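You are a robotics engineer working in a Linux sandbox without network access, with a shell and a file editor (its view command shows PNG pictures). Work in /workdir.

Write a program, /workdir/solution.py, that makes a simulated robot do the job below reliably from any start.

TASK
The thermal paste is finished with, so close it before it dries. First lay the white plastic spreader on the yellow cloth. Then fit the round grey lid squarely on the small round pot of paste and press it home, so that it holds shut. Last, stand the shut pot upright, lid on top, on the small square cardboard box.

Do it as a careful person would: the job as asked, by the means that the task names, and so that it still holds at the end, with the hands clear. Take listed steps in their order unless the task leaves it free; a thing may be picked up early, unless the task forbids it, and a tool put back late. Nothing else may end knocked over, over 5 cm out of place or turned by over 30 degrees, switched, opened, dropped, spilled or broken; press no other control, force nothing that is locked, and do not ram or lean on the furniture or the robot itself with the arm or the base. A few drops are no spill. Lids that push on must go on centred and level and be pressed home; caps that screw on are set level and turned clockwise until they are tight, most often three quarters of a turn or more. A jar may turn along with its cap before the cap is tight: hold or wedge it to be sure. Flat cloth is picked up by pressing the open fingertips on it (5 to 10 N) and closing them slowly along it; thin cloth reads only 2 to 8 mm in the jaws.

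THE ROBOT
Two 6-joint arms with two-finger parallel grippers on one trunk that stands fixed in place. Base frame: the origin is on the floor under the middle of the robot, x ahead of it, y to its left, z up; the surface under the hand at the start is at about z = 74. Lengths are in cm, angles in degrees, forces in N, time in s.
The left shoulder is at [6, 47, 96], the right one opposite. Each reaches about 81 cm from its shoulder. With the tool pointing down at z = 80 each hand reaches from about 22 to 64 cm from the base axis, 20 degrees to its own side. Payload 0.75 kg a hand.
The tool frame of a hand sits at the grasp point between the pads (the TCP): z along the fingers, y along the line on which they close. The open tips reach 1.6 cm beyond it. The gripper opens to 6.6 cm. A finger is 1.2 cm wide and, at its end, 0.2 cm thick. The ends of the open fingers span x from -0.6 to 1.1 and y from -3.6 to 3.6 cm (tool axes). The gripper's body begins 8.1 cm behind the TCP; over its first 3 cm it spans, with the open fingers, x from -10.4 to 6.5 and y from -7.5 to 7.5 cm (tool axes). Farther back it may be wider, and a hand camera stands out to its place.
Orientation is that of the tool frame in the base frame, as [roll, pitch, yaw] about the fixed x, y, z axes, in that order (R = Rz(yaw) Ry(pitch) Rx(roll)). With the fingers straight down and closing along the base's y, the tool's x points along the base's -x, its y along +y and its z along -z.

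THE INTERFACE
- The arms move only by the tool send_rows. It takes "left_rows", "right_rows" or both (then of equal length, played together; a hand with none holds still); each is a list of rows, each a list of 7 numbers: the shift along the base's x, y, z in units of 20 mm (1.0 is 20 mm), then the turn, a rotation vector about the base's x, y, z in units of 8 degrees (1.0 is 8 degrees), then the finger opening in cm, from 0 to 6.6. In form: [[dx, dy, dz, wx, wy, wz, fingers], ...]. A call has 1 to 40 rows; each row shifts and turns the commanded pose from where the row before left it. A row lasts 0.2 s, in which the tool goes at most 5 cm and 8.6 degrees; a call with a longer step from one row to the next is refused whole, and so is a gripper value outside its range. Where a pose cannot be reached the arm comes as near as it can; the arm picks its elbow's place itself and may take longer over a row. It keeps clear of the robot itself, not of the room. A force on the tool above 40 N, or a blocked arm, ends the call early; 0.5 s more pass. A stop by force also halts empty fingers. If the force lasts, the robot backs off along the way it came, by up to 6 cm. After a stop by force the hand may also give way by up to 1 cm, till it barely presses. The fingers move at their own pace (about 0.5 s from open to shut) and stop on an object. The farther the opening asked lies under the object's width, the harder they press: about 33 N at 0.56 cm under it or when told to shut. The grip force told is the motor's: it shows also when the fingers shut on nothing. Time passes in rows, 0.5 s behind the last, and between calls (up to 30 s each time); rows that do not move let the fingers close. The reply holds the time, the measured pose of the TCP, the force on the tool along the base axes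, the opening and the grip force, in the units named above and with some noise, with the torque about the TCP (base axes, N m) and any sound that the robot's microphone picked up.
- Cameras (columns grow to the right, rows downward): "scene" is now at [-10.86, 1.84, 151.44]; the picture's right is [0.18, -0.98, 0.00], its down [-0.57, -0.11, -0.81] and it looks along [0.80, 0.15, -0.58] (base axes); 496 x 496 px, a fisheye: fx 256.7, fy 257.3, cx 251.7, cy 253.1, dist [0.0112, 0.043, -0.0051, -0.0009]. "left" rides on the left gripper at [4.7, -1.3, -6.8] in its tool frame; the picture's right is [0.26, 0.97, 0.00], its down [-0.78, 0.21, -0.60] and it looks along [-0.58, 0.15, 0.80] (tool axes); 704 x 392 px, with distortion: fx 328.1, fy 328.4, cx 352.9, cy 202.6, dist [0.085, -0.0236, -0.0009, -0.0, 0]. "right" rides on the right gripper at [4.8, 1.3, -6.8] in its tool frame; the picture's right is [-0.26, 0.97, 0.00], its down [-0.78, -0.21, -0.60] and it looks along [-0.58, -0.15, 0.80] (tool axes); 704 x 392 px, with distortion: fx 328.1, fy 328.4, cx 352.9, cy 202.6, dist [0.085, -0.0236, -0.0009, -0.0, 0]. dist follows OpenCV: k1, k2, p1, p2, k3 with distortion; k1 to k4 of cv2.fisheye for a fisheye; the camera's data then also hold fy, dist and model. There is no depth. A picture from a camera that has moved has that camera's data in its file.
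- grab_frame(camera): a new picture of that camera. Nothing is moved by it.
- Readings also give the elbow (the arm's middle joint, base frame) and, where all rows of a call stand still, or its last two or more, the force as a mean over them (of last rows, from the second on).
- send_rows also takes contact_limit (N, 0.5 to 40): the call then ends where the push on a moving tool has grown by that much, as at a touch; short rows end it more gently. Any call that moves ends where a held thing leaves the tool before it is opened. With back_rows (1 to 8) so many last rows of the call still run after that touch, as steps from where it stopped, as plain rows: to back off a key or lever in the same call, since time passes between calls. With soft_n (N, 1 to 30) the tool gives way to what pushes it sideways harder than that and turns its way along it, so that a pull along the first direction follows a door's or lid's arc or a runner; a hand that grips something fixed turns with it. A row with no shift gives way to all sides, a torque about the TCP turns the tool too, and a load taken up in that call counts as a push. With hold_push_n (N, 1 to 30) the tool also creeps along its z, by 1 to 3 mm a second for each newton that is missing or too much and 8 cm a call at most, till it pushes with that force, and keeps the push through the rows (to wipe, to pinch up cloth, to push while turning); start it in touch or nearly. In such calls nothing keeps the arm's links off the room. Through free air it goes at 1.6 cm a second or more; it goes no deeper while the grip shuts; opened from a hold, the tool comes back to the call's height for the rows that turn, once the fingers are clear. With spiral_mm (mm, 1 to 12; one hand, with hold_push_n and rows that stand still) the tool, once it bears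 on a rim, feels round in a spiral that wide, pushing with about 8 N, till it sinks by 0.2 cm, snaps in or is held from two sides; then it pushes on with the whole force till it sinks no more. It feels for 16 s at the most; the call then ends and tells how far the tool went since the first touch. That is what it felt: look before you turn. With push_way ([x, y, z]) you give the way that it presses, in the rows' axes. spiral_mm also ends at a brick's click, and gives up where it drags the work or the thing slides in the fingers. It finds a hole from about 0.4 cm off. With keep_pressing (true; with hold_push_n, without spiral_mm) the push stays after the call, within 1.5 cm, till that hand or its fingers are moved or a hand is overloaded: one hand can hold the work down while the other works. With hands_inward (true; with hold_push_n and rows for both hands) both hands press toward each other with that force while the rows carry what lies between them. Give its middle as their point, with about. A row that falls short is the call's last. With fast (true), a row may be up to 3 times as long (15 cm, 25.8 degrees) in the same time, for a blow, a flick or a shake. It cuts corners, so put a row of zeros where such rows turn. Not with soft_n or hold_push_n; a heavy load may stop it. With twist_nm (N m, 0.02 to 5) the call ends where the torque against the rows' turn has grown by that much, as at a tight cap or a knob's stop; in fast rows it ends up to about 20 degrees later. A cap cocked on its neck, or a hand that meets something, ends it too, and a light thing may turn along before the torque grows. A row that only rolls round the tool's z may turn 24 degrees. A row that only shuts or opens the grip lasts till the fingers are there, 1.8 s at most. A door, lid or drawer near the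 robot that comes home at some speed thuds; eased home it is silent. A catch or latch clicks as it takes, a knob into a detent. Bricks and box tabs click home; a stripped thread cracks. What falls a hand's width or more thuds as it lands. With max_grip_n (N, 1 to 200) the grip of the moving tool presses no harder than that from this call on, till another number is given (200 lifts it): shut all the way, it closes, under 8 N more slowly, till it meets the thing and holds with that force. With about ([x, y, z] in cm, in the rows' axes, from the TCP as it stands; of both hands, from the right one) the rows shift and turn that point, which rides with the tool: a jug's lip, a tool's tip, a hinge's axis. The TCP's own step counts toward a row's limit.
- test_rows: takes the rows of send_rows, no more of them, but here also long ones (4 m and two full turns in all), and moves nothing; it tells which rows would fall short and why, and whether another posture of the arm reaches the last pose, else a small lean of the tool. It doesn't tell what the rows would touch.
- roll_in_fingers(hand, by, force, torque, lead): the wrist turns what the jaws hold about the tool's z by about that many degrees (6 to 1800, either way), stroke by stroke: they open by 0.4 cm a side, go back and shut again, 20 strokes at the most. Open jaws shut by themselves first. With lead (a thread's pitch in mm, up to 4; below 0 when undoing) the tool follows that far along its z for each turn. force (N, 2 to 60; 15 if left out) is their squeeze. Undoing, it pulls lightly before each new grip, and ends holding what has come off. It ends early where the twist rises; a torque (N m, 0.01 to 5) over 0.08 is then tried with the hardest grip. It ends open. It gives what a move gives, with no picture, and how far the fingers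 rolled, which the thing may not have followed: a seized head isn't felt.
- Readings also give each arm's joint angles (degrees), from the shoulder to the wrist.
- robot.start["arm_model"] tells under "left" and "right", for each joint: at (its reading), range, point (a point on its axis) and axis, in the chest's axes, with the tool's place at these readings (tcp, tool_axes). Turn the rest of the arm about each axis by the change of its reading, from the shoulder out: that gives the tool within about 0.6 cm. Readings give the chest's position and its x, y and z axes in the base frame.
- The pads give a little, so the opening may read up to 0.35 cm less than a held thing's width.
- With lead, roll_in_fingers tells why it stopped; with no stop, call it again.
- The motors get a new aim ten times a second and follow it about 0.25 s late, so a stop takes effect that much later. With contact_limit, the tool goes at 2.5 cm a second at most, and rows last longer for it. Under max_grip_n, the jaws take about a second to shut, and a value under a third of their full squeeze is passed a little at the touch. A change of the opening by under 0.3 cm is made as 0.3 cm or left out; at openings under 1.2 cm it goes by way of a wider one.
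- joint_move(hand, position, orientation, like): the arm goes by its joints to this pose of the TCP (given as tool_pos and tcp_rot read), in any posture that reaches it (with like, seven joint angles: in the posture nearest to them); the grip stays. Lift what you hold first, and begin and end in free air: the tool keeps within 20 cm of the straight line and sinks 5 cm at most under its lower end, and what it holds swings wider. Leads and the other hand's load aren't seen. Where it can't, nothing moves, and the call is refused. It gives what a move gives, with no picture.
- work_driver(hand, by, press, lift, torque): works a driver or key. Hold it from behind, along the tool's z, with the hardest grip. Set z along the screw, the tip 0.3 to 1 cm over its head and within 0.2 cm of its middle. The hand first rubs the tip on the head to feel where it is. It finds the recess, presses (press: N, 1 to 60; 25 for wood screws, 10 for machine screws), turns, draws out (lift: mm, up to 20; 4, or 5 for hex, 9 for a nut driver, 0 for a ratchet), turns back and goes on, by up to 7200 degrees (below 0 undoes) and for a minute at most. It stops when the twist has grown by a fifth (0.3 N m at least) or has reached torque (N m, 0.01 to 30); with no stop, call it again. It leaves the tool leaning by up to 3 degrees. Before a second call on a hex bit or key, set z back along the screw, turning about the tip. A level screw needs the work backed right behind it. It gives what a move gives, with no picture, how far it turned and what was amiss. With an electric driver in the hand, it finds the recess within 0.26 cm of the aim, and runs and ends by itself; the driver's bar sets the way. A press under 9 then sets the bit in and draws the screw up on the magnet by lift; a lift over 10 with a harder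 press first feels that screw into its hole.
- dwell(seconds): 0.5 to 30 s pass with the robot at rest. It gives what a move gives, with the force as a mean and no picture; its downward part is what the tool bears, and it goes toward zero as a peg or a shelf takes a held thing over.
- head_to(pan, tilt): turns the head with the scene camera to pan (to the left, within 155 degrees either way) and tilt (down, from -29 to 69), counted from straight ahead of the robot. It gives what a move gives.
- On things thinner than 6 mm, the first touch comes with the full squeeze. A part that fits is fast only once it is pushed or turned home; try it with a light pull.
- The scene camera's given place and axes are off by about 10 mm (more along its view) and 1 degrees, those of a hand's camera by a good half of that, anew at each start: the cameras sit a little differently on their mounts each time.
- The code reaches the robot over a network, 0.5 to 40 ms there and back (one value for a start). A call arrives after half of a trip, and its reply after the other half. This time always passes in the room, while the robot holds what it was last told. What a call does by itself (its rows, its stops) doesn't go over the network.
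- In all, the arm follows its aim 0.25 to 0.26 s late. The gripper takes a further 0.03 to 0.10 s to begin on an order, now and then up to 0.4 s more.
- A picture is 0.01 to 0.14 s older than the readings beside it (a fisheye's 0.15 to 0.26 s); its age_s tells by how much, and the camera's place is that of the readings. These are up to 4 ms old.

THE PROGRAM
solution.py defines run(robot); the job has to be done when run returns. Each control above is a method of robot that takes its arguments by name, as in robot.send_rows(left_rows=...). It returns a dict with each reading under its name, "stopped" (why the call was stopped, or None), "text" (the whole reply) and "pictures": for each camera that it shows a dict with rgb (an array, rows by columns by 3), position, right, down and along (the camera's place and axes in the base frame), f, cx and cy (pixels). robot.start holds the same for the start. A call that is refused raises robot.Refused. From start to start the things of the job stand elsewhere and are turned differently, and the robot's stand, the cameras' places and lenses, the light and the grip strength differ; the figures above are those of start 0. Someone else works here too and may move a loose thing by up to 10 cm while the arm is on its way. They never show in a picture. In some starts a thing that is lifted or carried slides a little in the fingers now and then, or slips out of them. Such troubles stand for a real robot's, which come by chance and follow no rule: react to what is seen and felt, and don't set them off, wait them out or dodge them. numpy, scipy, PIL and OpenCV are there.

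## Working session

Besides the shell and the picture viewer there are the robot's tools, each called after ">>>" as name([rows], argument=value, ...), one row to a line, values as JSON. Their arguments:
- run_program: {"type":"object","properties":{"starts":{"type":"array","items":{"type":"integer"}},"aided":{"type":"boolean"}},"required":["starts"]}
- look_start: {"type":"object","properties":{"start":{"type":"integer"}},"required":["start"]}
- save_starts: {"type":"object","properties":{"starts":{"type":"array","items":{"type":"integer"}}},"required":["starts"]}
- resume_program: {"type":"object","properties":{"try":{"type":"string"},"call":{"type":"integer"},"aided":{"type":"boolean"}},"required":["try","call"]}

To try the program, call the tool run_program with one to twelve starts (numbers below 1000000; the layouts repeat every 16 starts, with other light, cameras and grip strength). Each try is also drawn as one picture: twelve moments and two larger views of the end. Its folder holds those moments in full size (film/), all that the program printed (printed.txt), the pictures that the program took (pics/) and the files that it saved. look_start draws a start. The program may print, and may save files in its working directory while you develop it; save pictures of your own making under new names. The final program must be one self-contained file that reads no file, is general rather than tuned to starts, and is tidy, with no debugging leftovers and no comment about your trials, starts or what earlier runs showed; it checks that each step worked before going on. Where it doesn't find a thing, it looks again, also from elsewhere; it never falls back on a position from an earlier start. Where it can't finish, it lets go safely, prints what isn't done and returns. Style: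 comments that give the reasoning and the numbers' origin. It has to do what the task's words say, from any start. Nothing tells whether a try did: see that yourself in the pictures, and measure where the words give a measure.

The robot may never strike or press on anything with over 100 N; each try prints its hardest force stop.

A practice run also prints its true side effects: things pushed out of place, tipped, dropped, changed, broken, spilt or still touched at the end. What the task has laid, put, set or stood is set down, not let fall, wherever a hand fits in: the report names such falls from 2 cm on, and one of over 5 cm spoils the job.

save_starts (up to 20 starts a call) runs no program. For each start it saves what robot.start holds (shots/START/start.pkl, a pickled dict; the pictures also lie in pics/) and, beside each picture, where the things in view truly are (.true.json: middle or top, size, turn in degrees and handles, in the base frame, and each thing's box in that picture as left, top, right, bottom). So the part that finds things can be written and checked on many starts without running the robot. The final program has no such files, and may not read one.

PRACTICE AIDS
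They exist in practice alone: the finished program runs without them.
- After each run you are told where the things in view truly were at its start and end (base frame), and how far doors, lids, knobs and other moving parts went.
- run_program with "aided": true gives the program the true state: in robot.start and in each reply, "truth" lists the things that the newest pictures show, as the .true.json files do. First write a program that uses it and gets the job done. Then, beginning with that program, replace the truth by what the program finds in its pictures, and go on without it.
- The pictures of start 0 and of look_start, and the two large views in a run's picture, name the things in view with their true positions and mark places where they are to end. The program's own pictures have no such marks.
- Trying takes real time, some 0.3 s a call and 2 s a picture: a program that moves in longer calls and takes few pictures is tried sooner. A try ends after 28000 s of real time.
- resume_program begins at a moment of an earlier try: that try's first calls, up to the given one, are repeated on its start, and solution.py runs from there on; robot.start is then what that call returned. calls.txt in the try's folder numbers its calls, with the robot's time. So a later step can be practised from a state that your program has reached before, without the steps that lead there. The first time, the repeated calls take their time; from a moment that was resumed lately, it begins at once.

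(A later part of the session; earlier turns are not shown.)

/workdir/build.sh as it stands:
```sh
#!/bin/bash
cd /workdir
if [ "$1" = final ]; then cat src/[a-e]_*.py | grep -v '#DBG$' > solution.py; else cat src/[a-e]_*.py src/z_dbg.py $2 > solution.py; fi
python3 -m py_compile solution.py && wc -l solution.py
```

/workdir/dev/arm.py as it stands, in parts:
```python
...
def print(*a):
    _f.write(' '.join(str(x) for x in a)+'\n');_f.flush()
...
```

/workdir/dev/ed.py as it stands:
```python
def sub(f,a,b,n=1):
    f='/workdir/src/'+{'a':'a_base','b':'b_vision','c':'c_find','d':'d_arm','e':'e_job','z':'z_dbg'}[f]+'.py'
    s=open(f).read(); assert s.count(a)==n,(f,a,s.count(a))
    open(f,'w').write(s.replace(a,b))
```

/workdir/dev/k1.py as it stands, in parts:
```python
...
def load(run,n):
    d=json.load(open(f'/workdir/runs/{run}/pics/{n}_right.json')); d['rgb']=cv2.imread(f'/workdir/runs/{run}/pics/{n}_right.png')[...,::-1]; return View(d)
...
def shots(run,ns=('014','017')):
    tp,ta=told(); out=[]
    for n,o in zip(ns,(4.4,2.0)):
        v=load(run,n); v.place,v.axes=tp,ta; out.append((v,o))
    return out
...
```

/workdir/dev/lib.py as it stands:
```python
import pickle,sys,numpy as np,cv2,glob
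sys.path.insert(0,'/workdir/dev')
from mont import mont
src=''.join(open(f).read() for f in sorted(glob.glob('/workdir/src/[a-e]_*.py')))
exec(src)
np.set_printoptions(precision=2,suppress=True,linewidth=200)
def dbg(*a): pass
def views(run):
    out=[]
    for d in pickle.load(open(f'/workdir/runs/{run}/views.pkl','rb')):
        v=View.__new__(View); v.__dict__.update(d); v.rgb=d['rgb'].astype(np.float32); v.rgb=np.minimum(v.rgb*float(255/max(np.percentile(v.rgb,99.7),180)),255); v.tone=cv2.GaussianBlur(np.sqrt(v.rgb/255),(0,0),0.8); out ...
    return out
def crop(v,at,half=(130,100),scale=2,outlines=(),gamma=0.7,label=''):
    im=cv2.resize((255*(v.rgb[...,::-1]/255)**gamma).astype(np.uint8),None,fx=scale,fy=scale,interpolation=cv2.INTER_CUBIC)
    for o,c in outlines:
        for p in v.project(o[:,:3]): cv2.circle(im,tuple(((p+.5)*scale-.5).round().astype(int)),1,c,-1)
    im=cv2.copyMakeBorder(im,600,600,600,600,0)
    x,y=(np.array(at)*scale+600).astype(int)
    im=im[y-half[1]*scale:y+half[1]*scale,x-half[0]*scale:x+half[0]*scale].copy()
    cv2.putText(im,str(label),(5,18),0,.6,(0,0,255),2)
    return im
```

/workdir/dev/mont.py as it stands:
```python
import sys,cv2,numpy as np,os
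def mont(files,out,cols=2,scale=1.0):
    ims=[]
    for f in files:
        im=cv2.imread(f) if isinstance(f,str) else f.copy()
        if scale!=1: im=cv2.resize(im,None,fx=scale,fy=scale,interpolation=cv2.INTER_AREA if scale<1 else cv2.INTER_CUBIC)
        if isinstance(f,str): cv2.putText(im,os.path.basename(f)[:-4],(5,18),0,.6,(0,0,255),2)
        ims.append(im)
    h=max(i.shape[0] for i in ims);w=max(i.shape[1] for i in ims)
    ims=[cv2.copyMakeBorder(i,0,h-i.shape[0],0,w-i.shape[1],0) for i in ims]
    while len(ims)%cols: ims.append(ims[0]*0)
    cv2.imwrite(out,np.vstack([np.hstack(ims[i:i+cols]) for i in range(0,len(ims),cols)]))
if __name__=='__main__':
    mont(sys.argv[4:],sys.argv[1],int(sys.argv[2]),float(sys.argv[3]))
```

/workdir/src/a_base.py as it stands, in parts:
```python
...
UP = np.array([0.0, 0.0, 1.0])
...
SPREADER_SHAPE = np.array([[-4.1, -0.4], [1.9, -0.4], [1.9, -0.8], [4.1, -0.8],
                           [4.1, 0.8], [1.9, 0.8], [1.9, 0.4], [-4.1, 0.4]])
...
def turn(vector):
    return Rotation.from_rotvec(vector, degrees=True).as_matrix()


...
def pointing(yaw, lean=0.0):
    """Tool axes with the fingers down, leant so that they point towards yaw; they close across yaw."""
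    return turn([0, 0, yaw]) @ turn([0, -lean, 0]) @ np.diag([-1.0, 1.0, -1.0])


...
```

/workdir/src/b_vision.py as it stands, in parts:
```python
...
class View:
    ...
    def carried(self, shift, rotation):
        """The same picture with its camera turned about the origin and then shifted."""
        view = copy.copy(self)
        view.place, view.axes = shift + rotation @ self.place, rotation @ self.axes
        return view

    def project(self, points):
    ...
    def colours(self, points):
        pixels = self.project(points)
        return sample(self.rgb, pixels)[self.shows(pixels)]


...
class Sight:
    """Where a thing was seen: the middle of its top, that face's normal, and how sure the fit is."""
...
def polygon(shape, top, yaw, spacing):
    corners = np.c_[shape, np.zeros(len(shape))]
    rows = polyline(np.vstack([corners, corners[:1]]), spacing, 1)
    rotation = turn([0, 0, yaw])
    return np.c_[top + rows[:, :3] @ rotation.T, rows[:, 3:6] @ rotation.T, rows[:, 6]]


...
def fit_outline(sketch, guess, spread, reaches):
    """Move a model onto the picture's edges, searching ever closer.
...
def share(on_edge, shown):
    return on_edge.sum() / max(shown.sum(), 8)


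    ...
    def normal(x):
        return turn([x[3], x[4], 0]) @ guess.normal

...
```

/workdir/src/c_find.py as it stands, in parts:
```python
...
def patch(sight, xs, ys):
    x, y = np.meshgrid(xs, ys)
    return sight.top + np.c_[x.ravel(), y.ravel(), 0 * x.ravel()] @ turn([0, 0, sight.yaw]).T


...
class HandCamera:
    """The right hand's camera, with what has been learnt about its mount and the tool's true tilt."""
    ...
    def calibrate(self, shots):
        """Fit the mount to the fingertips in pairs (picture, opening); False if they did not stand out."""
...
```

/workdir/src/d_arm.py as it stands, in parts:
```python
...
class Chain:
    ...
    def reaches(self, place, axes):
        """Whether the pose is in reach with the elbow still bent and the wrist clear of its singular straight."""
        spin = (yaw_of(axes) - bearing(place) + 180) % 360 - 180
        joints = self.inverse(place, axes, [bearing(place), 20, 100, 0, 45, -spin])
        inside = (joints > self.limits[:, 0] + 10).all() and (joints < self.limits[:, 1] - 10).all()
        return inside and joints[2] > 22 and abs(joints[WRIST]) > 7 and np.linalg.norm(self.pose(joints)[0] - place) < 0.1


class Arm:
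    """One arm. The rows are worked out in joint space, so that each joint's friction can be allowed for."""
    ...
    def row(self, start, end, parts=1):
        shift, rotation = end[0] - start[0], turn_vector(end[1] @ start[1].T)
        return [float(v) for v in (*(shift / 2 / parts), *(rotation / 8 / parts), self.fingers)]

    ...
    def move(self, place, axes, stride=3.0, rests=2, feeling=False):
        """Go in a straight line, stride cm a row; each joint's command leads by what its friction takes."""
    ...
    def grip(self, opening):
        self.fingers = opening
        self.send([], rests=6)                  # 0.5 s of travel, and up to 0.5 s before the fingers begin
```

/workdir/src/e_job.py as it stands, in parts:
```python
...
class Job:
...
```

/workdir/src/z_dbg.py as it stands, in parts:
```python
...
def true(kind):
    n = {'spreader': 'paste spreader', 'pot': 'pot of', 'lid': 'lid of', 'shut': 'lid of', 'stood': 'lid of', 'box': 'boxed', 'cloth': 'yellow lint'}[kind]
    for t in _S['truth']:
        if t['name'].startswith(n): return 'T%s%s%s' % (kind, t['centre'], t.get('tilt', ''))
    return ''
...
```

View /workdir/pics/m.png

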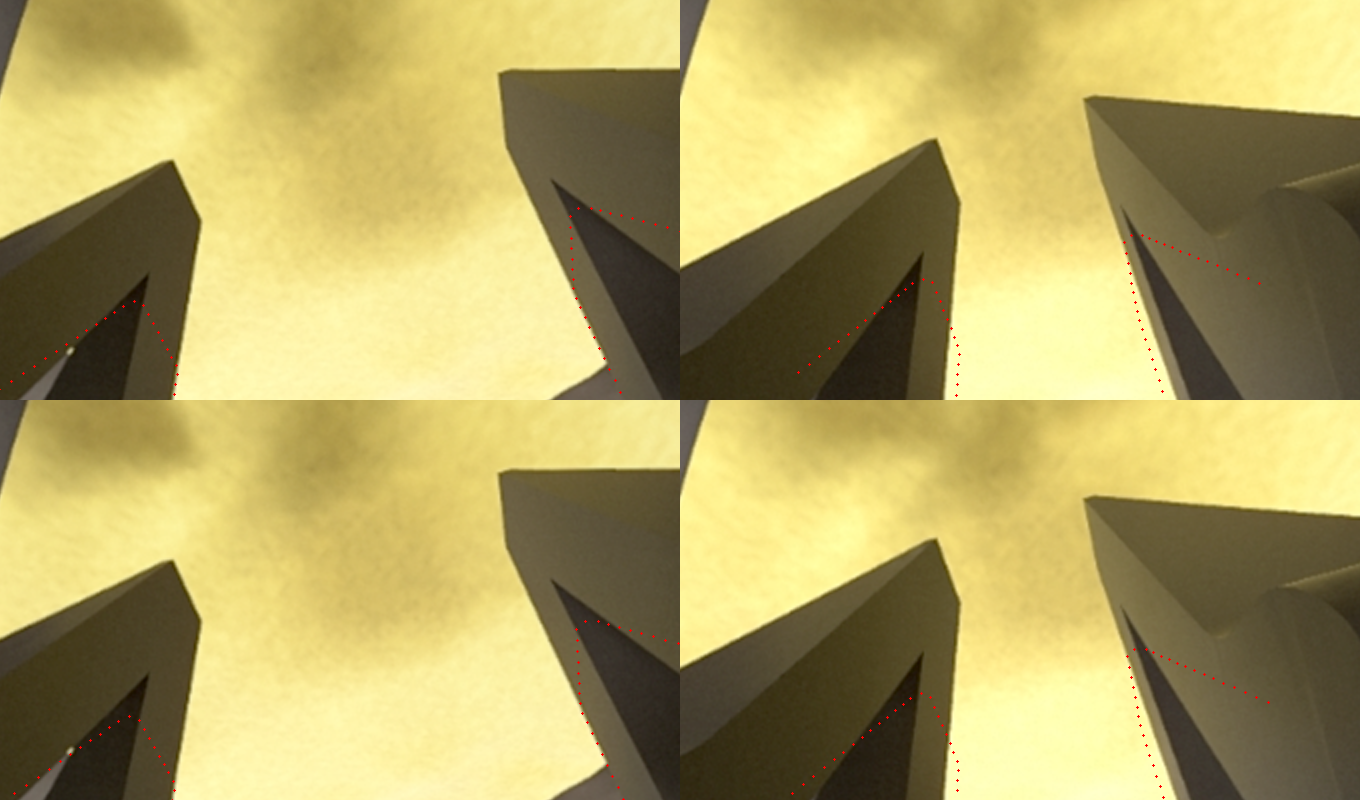

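```bash
cd /workdir/dev && python3 - <<'EOF'
from ed import sub
sub('c','''        # The task gives about 0.6 cm (more along the view) and 0.6 degrees for the mount's error.
        mount, on_edge, shown = fit_outline(sketch, np.zeros(6), np.array([1, 1, 1, 0.6, 0.6, 0.6]), (50, 25, 12, 6, 3, 2))
        dbg('calib', mount, share(on_edge, shown))  #DBG
        if share(on_edge, shown) < 0.7:
            return False
        self.mount = mount
        return True
''','''        # The task gives about 0.6 cm (more along the view) and 0.6 degrees for the mount's error. From over a
        # centimetre off, the fit may catch on the fingers' dark pads; it is then begun again from other shifts.
        best = 0.7
        for shift in sorted(np.mgrid[-1:2, -1:2, -1:2].reshape(3, -1).T, key=np.linalg.norm):
            guess, spread = np.r_[shift, 0, 0, 0], np.array([1, 1, 1, 0.6, 0.6, 0.6])
            mount, on_edge, shown = fit_outline(sketch, guess, spread, (50, 25, 12, 6, 3, 2))
            dbg('calib', mount, share(on_edge, shown))  #DBG
            if share(on_edge, shown) > best:
                self.mount, best = mount, share(on_edge, shown)
            if best > 0.85:
                break
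        return best > 0.7
''')
EOF
cat > k2.py <<'EOF'
from k1 import *
import time
rng=np.random.default_rng(0); bad=0;n=0
for run in sorted(os.listdir('/workdir/runs')):
    if not run.startswith(('020','022')): continue
    ns=[p[-13:-10] for p in sorted(glob.glob(f'/workdir/runs/{run}/pics/*_right.png'))]
    ns=[x for x in ns if int(x)>0][1:3]
    sh=shots(run,ns)
    e=HandCamera.__new__(HandCamera); e.mount=np.zeros(6)
    if not e.calibrate(sh): print(run,'base fail',ns); continue
    m0=e.mount.copy(); res=[]
    for k in range(4):
        want=rng.normal(size=3)*[.9,.7,1.1]
        sh2=[(v.carried(m0[:3]-want,np.eye(3)),o) for v,o in sh]
        e.mount=np.zeros(6); t=time.time(); ok=e.calibrate(sh2); err=abs(e.mount[:3]-want).max(); n+=1
        res.append('%s %.2f %.1fs'%(ok,err,time.time()-t))
        if not ok or err>0.1: bad+=1; res[-1]+=str(want)
    print(run,m0,res)
print(bad,n)
EOF
python3 k2.py
```

```text
020_start20 [ 0.4   0.26 -0.71  0.29 -0.05 -0.08] ['True 0.01 0.1s', 'True 0.01 0.1s', 'True 0.01 0.2s', 'True 0.01 0.1s']
020_start32 [-0.44 -0.02 -0.26  0.46  0.13  0.04] ['True 0.02 4.7s', 'True 0.01 0.1s', 'True 0.01 0.1s', 'True 0.01 0.2s']
020_start36 [-0.21 -0.06  0.45 -0.29 -0.6   0.1 ] ['True 0.00 0.1s', 'True 0.01 0.1s', 'True 0.01 0.1s', 'True 0.01 0.1s']
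020_start37 [-0.45  0.12 -0.2  -0.07  0.35  0.35] ['True 0.01 0.1s', 'True 0.00 1.4s', 'True 0.01 1.1s', 'True 0.01 0.1s']
020_start38 [-0.42 -0.23  0.27  0.05  0.89 -0.01] ['True 0.01 1.5s', 'True 0.01 0.1s', 'True 0.00 0.1s', 'True 0.01 0.1s']
020_start39 [ 0.2   0.54 -0.32 -0.29  0.16  0.17] ['True 0.01 0.1s', 'True 0.02 0.1s', 'True 0.01 1.4s', 'True 0.02 0.1s']
020_start40 [-0.91  0.27  0.52  0.    1.18  0.04] ['True 0.00 1.0s', 'True 0.01 0.1s', 'True 0.01 1.0s', 'True 0.01 0.1s']
020_start41 [-0.39 -0.18  0.16  0.81 -0.53  0.09] ['True 0.01 0.1s', 'True 0.02 1.5s', 'True 0.00 0.1s', 'True 0.01 0.1s']
020_start42 [-0.35  0.1   0.17  0.31  0.39 -0.69] ['True 0.01 0.1s', 'True 0.01 0.1s', 'True 0.01 0.1s', 'True 0.00 0.1s']
020_start43 [-0.27  0.3   0.02  0.24 -0.01  0.05] ['True 0.01 2.3s', 'True 0.00 0.1s', 'True 0.01 0.1s', 'True 0.02 0.1s']
022_start57 [-1.25 -0.11  0.06  0.3   0.52  0.1 ] ['True 0.01 0.1s', 'True 0.00 0.3s', 'True 0.02 0.3s', 'True 0.00 0.1s']
022_start62 [-0.29 -0.24 -0.24  0.13  0.43 -0.3 ] ['True 0.02 0.1s', 'True 0.02 0.1s', 'True 0.01 0.3s', 'True 0.01 0.1s']
022_start63 [-0.75 -0.11  0.4  -0.04  0.86  0.01] ['True 0.00 0.1s', 'True 0.01 0.1s', 'True 0.01 0.1s', 'True 0.01 0.2s']
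022_start64 [ 0.62 -0.09  0.18  0.34 -0.39 -0.12] ['True 0.02 0.1s', 'True 0.01 0.5s', 'True 0.02 0.1s', 'True 0.01 0.1s']
022_start78 [-1.02 -0.23  1.1   0.23  0.41 -0.37] ['True 0.01 1.4s', 'True 0.00 0.1s', 'True 0.01 0.1s', 'True 0.01 0.6s']
022_start79 [ 0.01  0.04  0.03  0.06 -0.56  0.04] ['True 0.01 0.1s', 'True 0.00 0.1s', 'True 0.01 0.2s', 'True 0.01 0.4s']
022_start80 [-0.01  0.11  1.32 -0.49 -0.07  0.05] ['True 0.00 0.1s', 'True 0.02 0.8s', 'True 0.00 0.1s', 'True 0.02 0.1s']
022_start94 [-0.36  0.28  0.72  0.04  0.08  0.08] ['True 0.01 0.1s', 'True 0.01 0.1s', 'True 0.00 1.4s', 'True 0.01 0.1s']
022_start95 [-0.68 -0.53 -0.25  0.15  0.45  0.08] ['True 0.01 0.1s', 'True 0.01 1.6s', 'True 0.01 0.1s', 'True 0.01 1.7s']
022_start96 [ 0.48  0.26 -0.34  0.43 -0.49 -0.11] ['True 0.01 0.1s', 'True 0.02 0.1s', 'True 0.01 0.4s', 'True 0.01 0.6s']
0 80
```

```bash
cd /workdir && python3 -c "
import cv2,numpy as np
a=cv2.resize(cv2.imread('runs/022_start78/pics/044_scene.png'),None,fx=1.6,fy=1.6)
b=np.vstack([cv2.imread(f'runs/022_start78/pics/{n}_right.png') for n in ('037','039')])
b=cv2.copyMakeBorder(b,0,a.shape[0]-b.shape[0],0,0,0)
cv2.imwrite('pics/m.png',np.hstack([a,b]))"; grep -h MOVED runs/*/dbg.txt | grep -v "021_" | cut -c1-150 | sed 's/^ *//' | head -60
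```

```text
4 MOVED case screw [44.0, 46.9, 74.8] [44.0, 49.2, 74.8] 0 tcp [ 27.8   38.12 105.77]
4 MOVED case screw [44.0, 49.2, 74.8] [46.0, 47.1, 74.8] 0 tcp [ 27.8   38.12 105.77]
4 MOVED case screw [46.0, 47.1, 74.8] [46.0, 49.0, 74.8] 0 tcp [ 27.8   38.12 105.77]
4 MOVED case screw [46.0, 49.0, 74.8] [48.0, 46.9, 74.8] 0 tcp [ 27.8   38.12 105.77]
4 MOVED case screw [48.0, 46.9, 74.8] [48.0, 49.2, 74.8] 0 tcp [ 27.8   38.12 105.77]
6 MOVED case screw [48.0, 49.2, 74.8] [44.0, 46.9, 74.8] 0 tcp [ 29.78 -49.85 104.47]
6 MOVED case screw [44.0, 46.9, 74.8] [44.0, 49.2, 74.8] 0 tcp [ 29.78 -49.85 104.47]
6 MOVED case screw [44.0, 49.2, 74.8] [46.0, 47.1, 74.8] 0 tcp [ 29.78 -49.85 104.47]
6 MOVED case screw [46.0, 47.1, 74.8] [46.0, 49.0, 74.8] 0 tcp [ 29.78 -49.85 104.47]
6 MOVED case screw [46.0, 49.0, 74.8] [48.0, 46.9, 74.8] 0 tcp [ 29.78 -49.85 104.47]
6 MOVED case screw [48.0, 46.9, 74.8] [48.0, 49.2, 74.8] 0 tcp [ 29.78 -49.85 104.47]
12 MOVED case screw [48.0, 49.2, 74.8] [44.0, 46.9, 74.8] 0 tcp [27.89 -5.76 93.59]
12 MOVED case screw [44.0, 46.9, 74.8] [44.0, 49.2, 74.8] 0 tcp [27.89 -5.76 93.59]
12 MOVED case screw [44.0, 49.2, 74.8] [46.0, 47.1, 74.8] 0 tcp [27.89 -5.76 93.59]
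12 MOVED case screw [46.0, 47.1, 74.8] [46.0, 49.0, 74.8] 0 tcp [27.89 -5.76 93.59]
12 MOVED case screw [46.0, 49.0, 74.8] [48.0, 46.9, 74.8] 0 tcp [27.89 -5.76 93.59]
12 MOVED case screw [48.0, 46.9, 74.8] [48.0, 49.2, 74.8] 0 tcp [27.89 -5.76 93.59]
14 MOVED case screw [48.0, 49.2, 74.8] [44.0, 46.9, 74.8] 0 tcp [29.   -5.45 78.54]
14 MOVED case screw [44.0, 46.9, 74.8] [44.0, 49.2, 74.8] 0 tcp [29.   -5.45 78.54]
14 MOVED case screw [44.0, 49.2, 74.8] [46.0, 47.1, 74.8] 0 tcp [29.   -5.45 78.54]
14 MOVED case screw [46.0, 47.1, 74.8] [46.0, 49.0, 74.8] 0 tcp [29.   -5.45 78.54]
14 MOVED case screw [46.0, 49.0, 74.8] [48.0, 46.9, 74.8] 0 tcp [29.   -5.45 78.54]
14 MOVED case screw [48.0, 46.9, 74.8] [48.0, 49.2, 74.8] 0 tcp [29.   -5.45 78.54]
16 MOVED case screw [48.0, 49.2, 74.8] [44.0, 46.9, 74.8] 0 tcp [28.97 -5.54 78.41]
16 MOVED case screw [44.0, 46.9, 74.8] [44.0, 49.2, 74.8] 0 tcp [28.97 -5.54 78.41]
16 MOVED case screw [44.0, 49.2, 74.8] [46.0, 47.1, 74.8] 0 tcp [28.97 -5.54 78.41]
16 MOVED case screw [46.0, 47.1, 74.8] [46.0, 49.0, 74.8] 0 tcp [28.97 -5.54 78.41]
16 MOVED case screw [46.0, 49.0, 74.8] [48.0, 46.9, 74.8] 0 tcp [28.97 -5.54 78.41]
16 MOVED case screw [48.0, 46.9, 74.8] [48.0, 49.2, 74.8] 0 tcp [28.97 -5.54 78.41]
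18 MOVED case screw [48.0, 49.2, 74.8] [44.0, 46.9, 74.8] 0 tcp [28.94 -5.58 78.36]
18 MOVED case screw [44.0, 46.9, 74.8] [44.0, 49.2, 74.8] 0 tcp [28.94 -5.58 78.36]
18 MOVED case screw [44.0, 49.2, 74.8] [46.0, 47.1, 74.8] 0 tcp [28.94 -5.58 78.36]
18 MOVED case screw [46.0, 47.1, 74.8] [46.0, 49.0, 74.8] 0 tcp [28.94 -5.58 78.36]
18 MOVED case screw [46.0, 49.0, 74.8] [48.0, 46.9, 74.8] 0 tcp [28.94 -5.58 78.36]
18 MOVED case screw [48.0, 46.9, 74.8] [48.0, 49.2, 74.8] 0 tcp [28.94 -5.58 78.36]
20 MOVED case screw [48.0, 49.2, 74.8] [44.0, 46.9, 74.8] 0 tcp [29.02 -5.65 78.32]
20 MOVED case screw [44.0, 46.9, 74.8] [44.0, 49.2, 74.8] 0 tcp [29.02 -5.65 78.32]
20 MOVED case screw [44.0, 49.2, 74.8] [46.0, 47.1, 74.8] 0 tcp [29.02 -5.65 78.32]
20 MOVED case screw [46.0, 47.1, 74.8] [46.0, 49.0, 74.8] 0 tcp [29.02 -5.65 78.32]
20 MOVED case screw [46.0, 49.0, 74.8] [48.0, 46.9, 74.8] 0 tcp [29.02 -5.65 78.32]
20 MOVED case screw [48.0, 46.9, 74.8] [48.0, 49.2, 74.8] 0 tcp [29.02 -5.65 78.32]
22 MOVED case screw [48.0, 49.2, 74.8] [44.0, 46.9, 74.8] 0 tcp [29.08 -5.69 88.92]
22 MOVED case screw [44.0, 46.9, 74.8] [44.0, 49.2, 74.8] 0 tcp [29.08 -5.69 88.92]
22 MOVED case screw [44.0, 49.2, 74.8] [46.0, 47.1, 74.8] 0 tcp [29.08 -5.69 88.92]
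22 MOVED case screw [46.0, 47.1, 74.8] [46.0, 49.0, 74.8] 0 tcp [29.08 -5.69 88.92]
22 MOVED case screw [46.0, 49.0, 74.8] [48.0, 46.9, 74.8] 0 tcp [29.08 -5.69 88.92]
22 MOVED case screw [48.0, 46.9, 74.8] [48.0, 49.2, 74.8] 0 tcp [29.08 -5.69 88.92]
26 MOVED case screw [48.0, 49.2, 74.8] [44.0, 46.9, 74.8] 0 tcp [ 47.52 -36.82 103.65]
26 MOVED case screw [44.0, 46.9, 74.8] [44.0, 49.2, 74.8] 0 tcp [ 47.52 -36.82 103.65]
26 MOVED case screw [44.0, 49.2, 74.8] [46.0, 47.1, 74.8] 0 tcp [ 47.52 -36.82 103.65]
26 MOVED case screw [46.0, 47.1, 74.8] [46.0, 49.0, 74.8] 0 tcp [ 47.52 -36.82 103.65]
26 MOVED case screw [46.0, 49.0, 74.8] [48.0, 46.9, 74.8] 0 tcp [ 47.52 -36.82 103.65]
26 MOVED case screw [48.0, 46.9, 74.8] [48.0, 49.2, 74.8] 0 tcp [ 47.52 -36.82 103.65]
30 MOVED case screw [48.0, 49.2, 74.8] [44.0, 46.9, 74.8] 0 tcp [ 24.88 -15.1   85.24]
30 MOVED case screw [44.0, 46.9, 74.8] [44.0, 49.2, 74.8] 0 tcp [ 24.88 -15.1   85.24]
30 MOVED case screw [44.0, 49.2, 74.8] [46.0, 47.1, 74.8] 0 tcp [ 24.88 -15.1   85.24]
30 MOVED case screw [46.0, 47.1, 74.8] [46.0, 49.0, 74.8] 0 tcp [ 24.88 -15.1   85.24]
30 MOVED case screw [46.0, 49.0, 74.8] [48.0, 46.9, 74.8] 0 tcp [ 24.88 -15.1   85.24]
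30 MOVED case screw [48.0, 46.9, 74.8] [48.0, 49.2, 74.8] 0 tcp [ 24.88 -15.1   85.24]
34 MOVED case screw [48.0, 49.2, 74.8] [44.0, 46.9, 74.8] 0 tcp [ 25.01 -15.33  80.2 ]
```

View /workdir/pics/m.png

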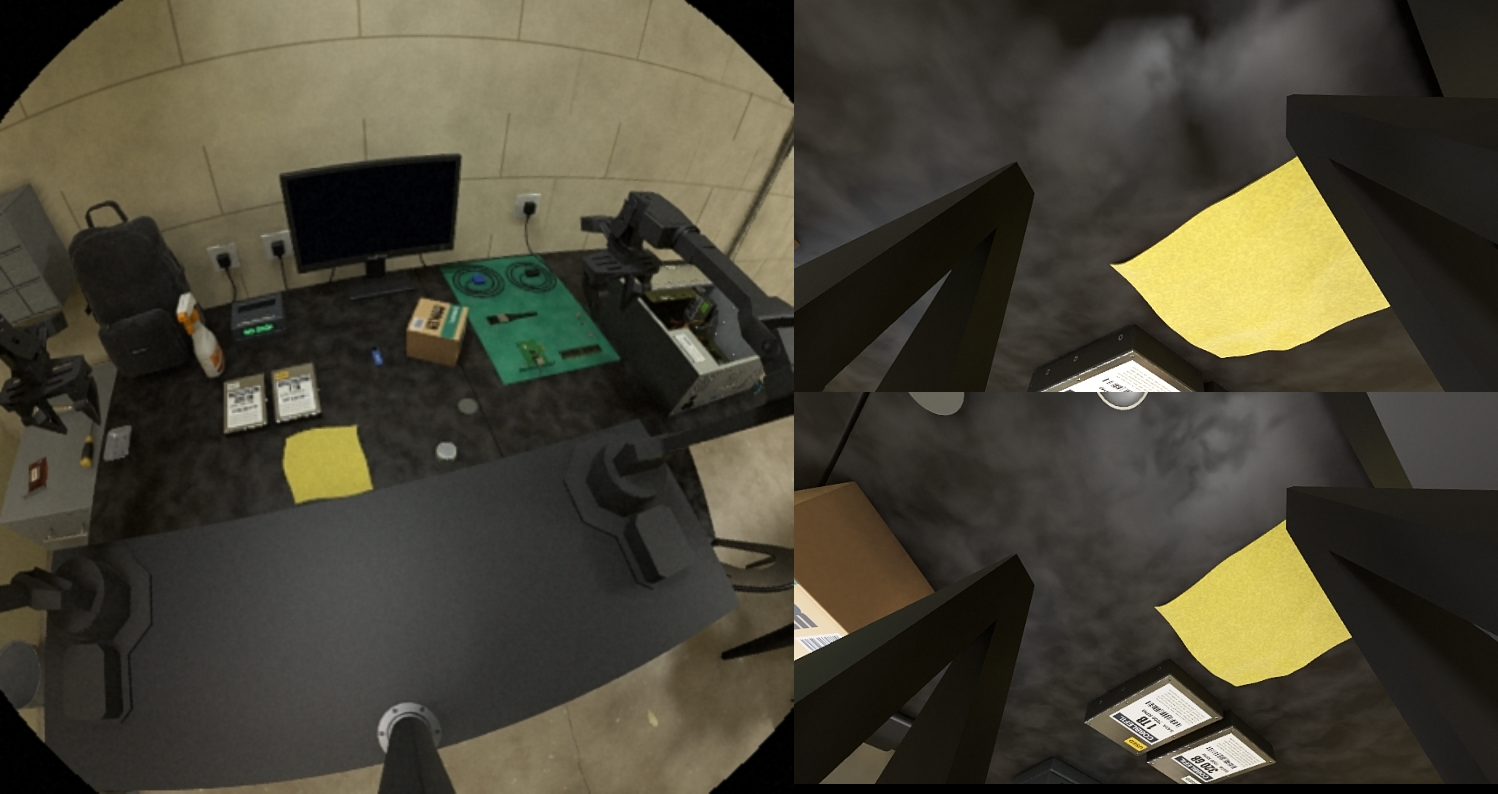

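```bash
cd /workdir && grep MOVED runs/*/dbg.txt | grep -v "021_\|case screw" | grep "spreader\|pot of\|lid of\|boxed\|cloth" | sed 's/^runs.//; s/.dbg.txt: */ /; s/MOVED//; s/thermal paste//' | cut -c1-140 | awk '!s[$1]++' | head -40; python3 - <<'EOF'
import json,glob
for s in range(16):
    t=json.load(open(glob.glob(f'/workdir/shots/{s}/pics/*scene.true.json')[0]))
    t=t if isinstance(t,list) else t.get('things',t)
    print(s,[(x['name'][:8],x['centre'][:2]) for x in t if x['name'].startswith(('paste spr','pot of','lid of','boxed','yellow l'))])
EOF
```

```text
012_start0 97  lid of the paste pot [32.9, -23.4, 77.1] [31.7, -23.8, 75.5] 34 tcp [ 33.18 -22.87  78.5 ]
014_start3 35  paste spreader [34.7, -21.6, 74.2] [30.6, -17.0, 74.3] 0 tcp [ 35.32 -21.06  80.73]
014_start9 140  pot of  [69.1, -30.6, 85.0] [69.1, -30.6, 83.9] 0 tcp [ 69.56 -30.59  86.38]
015_start11 136  yellow lint-free cloth [35.4, 10.3, 75.0] [33.2, 8.1, 75.7] None tcp [30.58  6.18 82.21]
015_start4 34  paste spreader [28.0, -18.4, 74.2] [28.7, -12.5, 74.2] 0 tcp [ 28.08 -17.24  80.26]
015_start7 34  paste spreader [31.7, -11.0, 74.2] [36.6, -15.6, 74.2] 0 tcp [ 30.58 -10.69  80.25]
016_start12 147  boxed cooler [60.1, -29.3, 78.5] [61.2, -28.5, 78.5] 0 tcp [ 55.7  -30.83  86.93]
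016_start13 71  pot of  [47.9, -16.5, 74.9] [42.2, -17.8, 74.9] 0 tcp [ 46.67 -16.83  80.82]
017_start18 34  paste spreader [31.2, -16.4, 74.2] [29.5, -22.2, 74.3] 0 tcp [ 31.2  -14.76  80.96]
017_start19 66  paste spreader [34.4, -21.5, 77.6] [38.9, -6.8, 74.4] 179 tcp [37.   -5.6  81.81]
017_start24 67  pot of  [38.3, -17.5, 74.9] [34.5, -11.7, 74.9] 0 tcp [ 36.98 -17.88  81.07]
017_start25 72  pot of  [37.6, -26.3, 74.9] [41.6, -19.3, 74.9] 0 tcp [ 36.82 -26.83  80.98]
018_start18 36  paste spreader [31.2, -16.4, 74.2] [28.1, -21.1, 74.2] 0 tcp [ 31.2  -15.    78.36]
018_start19 67  pot of  [44.9, -25.5, 74.9] [48.8, -20.7, 74.9] 0 tcp [ 44.18 -25.37  80.77]
019_start27 36  paste spreader [33.6, -6.6, 74.2] [38.6, -8.3, 74.2] 0 tcp [33.29 -5.7  80.41]
019_start33 72  pot of  [38.5, -13.6, 74.9] [36.2, -23.2, 74.9] 0 tcp [ 37.62 -13.84  81.04]
020_start36 72  pot of  [35.9, -20.5, 74.9] [41.5, -16.3, 74.9] 0 tcp [ 34.65 -20.83  81.04]
020_start41 168  pot of  [69.7, -31.0, 84.9] [69.7, -31.1, 83.9] 0 tcp [ 69.94 -31.07  85.97]
022_start78 36  paste spreader [26.8, -11.5, 74.2] [17.0, -11.9, 74.2] 0 tcp [ 26.39 -10.01  77.83]
0 [('paste sp', [24.3, -14.5]), ('yellow l', [30.5, -1.3]), ('pot of t', [33.4, -22.6]), ('boxed co', [52.4, -38.4]), ('lid of t', [36.0, -34.0])]
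1 [('paste sp', [35.1, -2.5]), ('yellow l', [35.5, 8.7]), ('pot of t', [38.5, -13.6]), ('boxed co', [64.1, -23.0]), ('lid of t', [41.0, -24.0])]
2 [('paste sp', [31.2, -16.4]), ('yellow l', [35.5, -1.3]), ('pot of t', [38.6, -21.4]), ('boxed co', [63.8, -28.4]), ('lid of t', [41.0, -34.0])]
3 [('paste sp', [34.7, -21.6]), ('yellow l', [40.5, -1.3]), ('pot of t', [44.9, -25.5]), ('boxed co', [57.6, -31.4]), ('lid of t', [46.0, -34.0])]
4 [('paste sp', [28.0, -18.4]), ('yellow l', [30.5, 3.7]), ('pot of t', [35.9, -20.5]), ('boxed co', [50.0, -28.6]), ('lid of t', [36.0, -29.0])]
5 [('paste sp', [40.0, -12.8]), ('yellow l', [35.5, 3.7]), ('pot of t', [33.3, -20.6]), ('boxed co', [67.1, -29.2]), ('lid of t', [41.0, -29.0])]
6 [('paste sp', [38.3, -10.6]), ('yellow l', [35.5, 3.7]), ('pot of t', [32.9, -16.3]), ('boxed co', [53.7, -23.7]), ('lid of t', [41.0, -29.0])]
7 [('paste sp', [31.7, -11.0]), ('yellow l', [30.5, 3.7]), ('pot of t', [33.2, -21.4]), ('boxed co', [53.9, -29.0]), ('lid of t', [36.0, -29.0])]
8 [('paste sp', [37.8, -10.0]), ('yellow l', [35.5, 3.7]), ('pot of t', [38.3, -17.5]), ('boxed co', [65.2, -26.4]), ('lid of t', [41.0, -29.0])]
9 [('paste sp', [45.8, -14.2]), ('yellow l', [40.5, 3.7]), ('pot of t', [37.6, -26.3]), ('boxed co', [70.9, -30.5]), ('lid of t', [46.0, -29.0])]
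10 [('paste sp', [36.2, -8.5]), ('yellow l', [40.5, 3.7]), ('pot of t', [34.9, -21.2]), ('boxed co', [72.2, -32.3]), ('lid of t', [46.0, -29.0])]
11 [('paste sp', [33.6, -6.6]), ('yellow l', [35.5, 8.7]), ('pot of t', [32.3, -17.7]), ('boxed co', [60.9, -20.3]), ('lid of t', [41.0, -24.0])]
12 [('paste sp', [35.3, -8.9]), ('yellow l', [35.5, 3.7]), ('pot of t', [33.4, -27.5]), ('boxed co', [60.1, -29.3]), ('lid of t', [41.0, -29.0])]
13 [('paste sp', [38.2, -21.4]), ('yellow l', [40.5, 3.7]), ('pot of t', [47.9, -16.5]), ('boxed co', [65.5, -29.3]), ('lid of t', [46.0, -29.0])]
14 [('paste sp', [26.8, -11.5]), ('yellow l', [30.5, 3.7]), ('pot of t', [25.9, -20.6]), ('boxed co', [56.4, -28.3]), ('lid of t', [36.0, -29.0])]
15 [('paste sp', [29.7, -20.0]), ('yellow l', [30.5, 3.7]), ('pot of t', [27.2, -12.6]), ('boxed co', [62.9, -27.7]), ('lid of t', [36.0, -29.0])]
```

```bash
cd /workdir && cat > dev/g1.py <<'EOF'

def run(robot):
    job = Job(robot); arm = job.arm
    Arm(robot, "left").move(np.array([28.0, 38.0, 105.0]), pointing(0))
    arm.move(np.array([34.0, -15.0, 84.0]), pointing(30))
    arm.grip(2.8)
    first = True
    for y in (-12, -22):
      for yaw, lean, roll in [(0,0,0),(0,-15,0),(0,-25,0),(0,-35,0),(30,-15,0),(30,-25,0),(30,-35,0),(-30,-25,0),(60,-25,0),(90,0,0),(90,0,15),(90,0,30),(-90,0,0),(-90,0,15),(-90,0,30),(180,0,0),(180,20,0),(180,35,0),(180,45,0)]:
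        axes = turn([0, roll, 0]) @ pointing(yaw, lean)
        p = np.array([30.0, y, 75.6])
        rows = [arm.row(arm.command, (p, axes))] + [[-0.25, 0, 0, 0, 0, 0, 2.8]] * 34
        text = robot.test_rows(right_rows=rows)["text"]
        import re
        print(y, yaw, lean, roll, [round(x,1) for x in np.arange(30,12,-0.5) if arm.chain.reaches(np.array([x,y,75.6]), axes)][-1:], text[:330].replace("\n", " | "))
EOF
./build.sh dev dev/g1.py
```

```text
1432 solution.py
```

>>> run_program(starts=[78], aided=true)

```text
start 78: the program ran to its end; ended at 9 s after 41 calls; force stops 0; side effects: none; picture: runs/023_start78/film.png
truly, at the start (base frame, cm): paste spreader middle [26.8, -11.5, 74.2], turned -75.0 degrees; yellow lint-free cloth middle [30.5, 3.7, 74.1], its own corners [[22.3, -4.6, 74.1], [37.7, -4.5, 74.1], [38.2, 11.0, 74.1], [22.8, 10.9, 74.1]], 100% lying open; pot of thermal paste middle [25.9, -20.6, 74.9], turned 122.0 degrees; boxed cooler middle [56.4, -28.3, 78.5], turned 148.0 degrees; lid of the paste pot middle [36.0, -29.0, 74.3], turned 0.0 degrees; yellow-tagged hard disk middle [48.8, 7.5, 75.3], turned 90.0 degrees; network card middle [47.2, -49.9, 75.1], turned 0.0 degrees; white-tagged hard disk middle [48.8, 19.5, 75.3], turned 90.0 degrees; usb stick middle [56.0, -13.0, 74.4], turned 0.0 degrees; dusting brush middle [61.0, -51.7, 74.6], turned 90.0 degrees; eight gigabyte memory module middle [45.0, -65.0, 74.4], turned 0.0 degrees; green antistatic mat top [56.0, -53.0, 74.2], turned 0.0 degrees; monitor power button middle [82.2, -38.0, 85.4], slid to -0.0 (shut 0.0, open 0.2); test monitor middle [83.8, -19.5, 93.2], turned 0.0 degrees; bottle of cleaning alcohol middle [64.0, 28.0, 85.2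], turned 0.0 degrees
truly, at the end (base frame, cm): paste spreader middle [26.8, -11.5, 74.2], turned -75.0 degrees; yellow lint-free cloth middle [30.5, 3.7, 74.1], its own corners [[22.3, -4.6, 74.1], [37.7, -4.5, 74.1], [38.2, 11.0, 74.1], [22.8, 10.9, 74.1]], 100% lying open; pot of thermal paste middle [25.9, -20.6, 74.9], turned 122.0 degrees; boxed cooler middle [56.4, -28.3, 78.5], turned 148.0 degrees; lid of the paste pot middle [36.0, -29.0, 74.3], turned 0.0 degrees; usb stick middle [56.0, -13.0, 74.4], turned 0.0 degrees; yellow-tagged hard disk middle [48.8, 7.5, 75.3], turned 90.0 degrees; case screw middle [44.0, 51.9, 74.8], turned 0.0 degrees; white-tagged hard disk middle [48.8, 19.5, 75.3], turned 90.0 degrees; network card middle [47.2, -49.9, 75.1], turned 0.0 degrees; case screw middle [46.0, 52.1, 74.8], turned 17.0 degrees; screw dish middle [46.0, 53.0, 74.9], turned 0.0 degrees; case screw middle [46.0, 54.0, 74.8], turned 68.0 degrees; case screw middle [48.0, 51.9, 74.8], turned 34.0 degrees; case screw middle [48.0, 54.2, 74.8], turned 85.0 degrees
truly, parts that move: monitor power button slides from 0 (shut) to 2 (open) mm: -0 at the start, -0 to -0 on the way, -0 at the end
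 0 [np.float64(12.5)] right hand would fall short: row 18, 19, 20, 21, 22, 23, 24, 25, 26, 27, 28, 29, 30, 31, 32, 33, 34, 35 (row 18: the arm would meet the robot's body; short by 0.4 cm and 0.0 degrees; no clear posture reaches the last pose from here)
-22 90 0 15 [np.float64(12.5)] right hand would fall short: row 21, 22, 23, 24, 25, 26, 27, 28, 29, 30, 31, 32, 33, 34, 35 (row 21: the arm would meet the robot's body; short by 0.6 cm and 0.0 degrees; no clear posture reaches the last pose from here)
-22 90 0 30 [np.float64(12.5)] right hand would fall short: row 22, 23, 24, 25, 26, 27, 28, 29, 30, 31, 32, 33, 34, 35 (row 22: the arm would meet the robot's body; short by 0.3 cm and 0.0 degrees; no clear posture reaches the last pose from here)
-22 -90 0 0 [np.float64(13.0)] right hand would fall short: row 12, 13, 14, 15, 16, 17, 18, 19, 20, 21, 22, 23, 24, 25, 26, 27, 28, 29, 30, 31, 32, 33, 34, 35 (row 12: the arm would meet the robot's body; short by 0.4 cm and 0.0 degrees; no clear posture reaches the last pose from here)
-22 -90 0 15 [np.float64(12.5)] right hand would fall short: row 21, 22, 23, 24, 25, 26, 27, 28, 29, 30, 31, 32, 33, 34, 35 (row 21: the arm would meet the robot's body; short by 0.6 cm and 0.0 degrees; no clear posture reaches the last pose from here)
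-22 -90 0 30 [np.float64(12.5)] right hand would fall short: row 22, 23, 24, 25, 26, 27, 28, 29, 30, 31, 32, 33, 34, 35 (row 22: the arm would meet the robot's body; short by 0.3 cm and 0.0 degrees; no clear posture reaches the last pose from here)
-22 180 0 0 [np.float64(12.5)] right hand would fall short: row 21, 22, 23, 24, 25, 26, 27, 28, 29, 30, 31, 32, 33, 34, 35 (row 21: the arm would meet the robot's body; short by 0.4 cm and 0.0 degrees; no clear posture reaches the last pose from here)
-22 180 20 0 [np.float64(12.5)] right hand would fall short: row 25, 26, 27, 28, 29, 30, 31, 32, 33, 34, 35 (row 25: the arm would meet the robot's body; short by 0.5 cm and 0.0 degrees; no clear posture reaches the last pose from here)
-22 180 35 0 [np.float64(12.5)] right hand would fall short: row 26, 27, 28, 29, 30, 31, 32, 33, 34, 35 (row 26: the arm would meet the robot's body; short by 0.8 cm and 0.0 degrees; no clear posture reaches the last pose from here)
-22 180 45 0 [np.float64(12.5)] right hand would fall short: row 26, 27, 28, 29, 30, 31, 32, 33, 34, 35 (row 26: the arm would meet the robot's body; short by 0.7 cm and 0.0 degrees; no clear posture reaches the last pose from here)
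```

```bash
cd /workdir && python3 - <<'EOF'
import re
for l in open('runs/023_start78/printed.txt'):
    m=re.match(r'(\S+) (\S+) (\S+) (\S+) \[(.*?)\] .*\(row (\d+): (.*?); short by ([\d.]+)',l)
    if m: print(m[1],'yaw',m[2],'lean',m[3],'roll',m[4],'ik',m[5][11:-1],'minx %.1f'%(30-0.5*(int(m[6])-1)+float(m[8])),m[7][-12:])
    else: print(l[:150])
EOF
```

```text
-12 yaw 0 lean 0 roll 0 ik 12.5 minx 23.6 robot's body
-12 yaw 0 lean -15 roll 0 ik 12.5 minx 19.3 robot's body
-12 yaw 0 lean -25 roll 0 ik 12.5 minx 18.8 robot's body
-12 yaw 0 lean -35 roll 0 ik 12.5 minx 18.6 robot's body
-12 yaw 30 lean -15 roll 0 ik 12.5 minx 21.1 robot's body
-12 yaw 30 lean -25 roll 0 ik 12.5 minx 20.3 robot's body
-12 yaw 30 lean -35 roll 0 ik 12.5 minx 19.8 robot's body
-12 yaw -30 lean -25 roll 0 ik 12.5 minx 20.3 robot's body
-12 yaw 60 lean -25 roll 0 ik 12.5 minx 22.9 robot's body
-12 yaw 90 lean 0 roll 0 ik 12.5 minx 21.9 robot's body
-12 yaw 90 lean 0 roll 15 ik 12.5 minx 20.6 robot's body
-12 yaw 90 lean 0 roll 30 ik 12.5 minx 19.8 robot's body
-12 yaw -90 lean 0 roll 0 ik 15.5 minx 24.9 robot's body
-12 yaw -90 lean 0 roll 15 ik 12.5 minx 20.6 robot's body
-12 yaw -90 lean 0 roll 30 ik 12.5 minx 19.8 robot's body
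-12 yaw 180 lean 0 roll 0 ik 12.5 minx 20.4 robot's body
-12 yaw 180 lean 20 roll 0 ik 12.5 minx 18.5 robot's body
-12 yaw 180 lean 35 roll 0 ik 12.5 minx 18.3 robot's body
-12 yaw 180 lean 45 roll 0 ik 12.5 minx 18.2 robot's body
-22 yaw 0 lean 0 roll 0 ik 12.5 minx 23.6 robot's body
-22 yaw 0 lean -15 roll 0 ik 12.5 minx 19.3 robot's body
-22 yaw 0 lean -25 roll 0 ik 12.5 minx 18.8 robot's body
-22 yaw 0 lean -35 roll 0 ik 12.5 minx 18.6 robot's body
-22 yaw 30 lean -15 roll 0 ik 12.5 minx 21.1 robot's body
-22 yaw 30 lean -25 roll 0 ik 12.5 minx 20.3 robot's body
-22 yaw 30 lean -35 roll 0 ik 12.5 minx 19.8 robot's body
-22 yaw -30 lean -25 roll 0 ik 12.5 minx 20.3 robot's body
-22 yaw 60 lean -25 roll 0 ik 12.5 minx 22.9 robot's body
-22 yaw 90 lean 0 roll 0 ik 12.5 minx 21.9 robot's body
-22 yaw 90 lean 0 roll 15 ik 12.5 minx 20.6 robot's body
-22 yaw 90 lean 0 roll 30 ik 12.5 minx 19.8 robot's body
-22 yaw -90 lean 0 roll 0 ik 13.0 minx 24.9 robot's body
-22 yaw -90 lean 0 roll 15 ik 12.5 minx 20.6 robot's body
-22 yaw -90 lean 0 roll 30 ik 12.5 minx 19.8 robot's body
-22 yaw 180 lean 0 roll 0 ik 12.5 minx 20.4 robot's body
-22 yaw 180 lean 20 roll 0 ik 12.5 minx 18.5 robot's body
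-22 yaw 180 lean 35 roll 0 ik 12.5 minx 18.3 robot's body
-22 yaw 180 lean 45 roll 0 ik 12.5 minx 18.2 robot's body
```

```bash
cd /workdir/dev && grep -n "pic\|saw spr" ../runs/022_start78/dbg.txt | sed -n 14,24p | cut -c1-100; cat > s1.py <<'EOF'
from lib import *
V=views('022_start78')
ims=[]
for n,top,yaw in ((15,[79.82,-23.52,73.92],85),(16,[81.61,-16.21,73.76],82)):
    v=V[n]; s=Sight(np.array(top),UP,yaw); o=polygon(SPREADER_SHAPE,s.top,yaw,0.2)
    along=np.linspace(-3.3,1.5,12)
    print([np.median(v.colours(patch(s,along,[y])),0) for y in (0,1.1,-1.1)])
    ims.append(crop(v,v.project(s.top),(170,100),2,[(o,(0,0,255))]))
cv2.imwrite('/workdir/pics/m.png',np.hstack(ims))
EOF
python3 s1.py; grep -h "saw spreader" ../runs/0{17,18,19,20,21,22}*/dbg.txt | sed 's/.* s \([01]\.[0-9]*\) .*/\1/' | sort | uniq -c | head -20 | tr '\n' ' '
```

```text
30:   64   pic 11
32:   66   pic 12
34:   69   pic 13
36:   72   pic 14
38:   75   pic 15
40:   78   pic 16
42:   81   pic 17
43:   81   saw spreader [ 79.82 -23.52  73.92] yaw 85 slant 0.0 s 0.70 tilt [0. 0. 0.] 
47:   87   pic 18
48:   87   saw spreader [ 81.61 -16.21  73.76] yaw 82 slant 0.0 s 0.62 tilt [0. 0. 0.] 
52:   93   pic 19
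[array([57.65, 56.14, 54.65], dtype=float32), array([33.04, 31.48, 28.34], dtype=float32), array([49.84, 48.19, 45.53], dtype=float32)]
[array([26.77, 23.34, 20.23], dtype=float32), array([47.69, 44.09, 39.44], dtype=float32), array([27.72, 25.64, 23.19], dtype=float32)]
      1 0.62       1 0.63       1 0.66       1 0.67       3 0.70       1 0.71       1 0.73       2 0.76       1 0.77       5 0.78       5 0.79       2 0.80       2 0.81       1 0.82       7 0.83       4 0.84       5 0.85       5 0.86       3 0.87      12 0.88 
```

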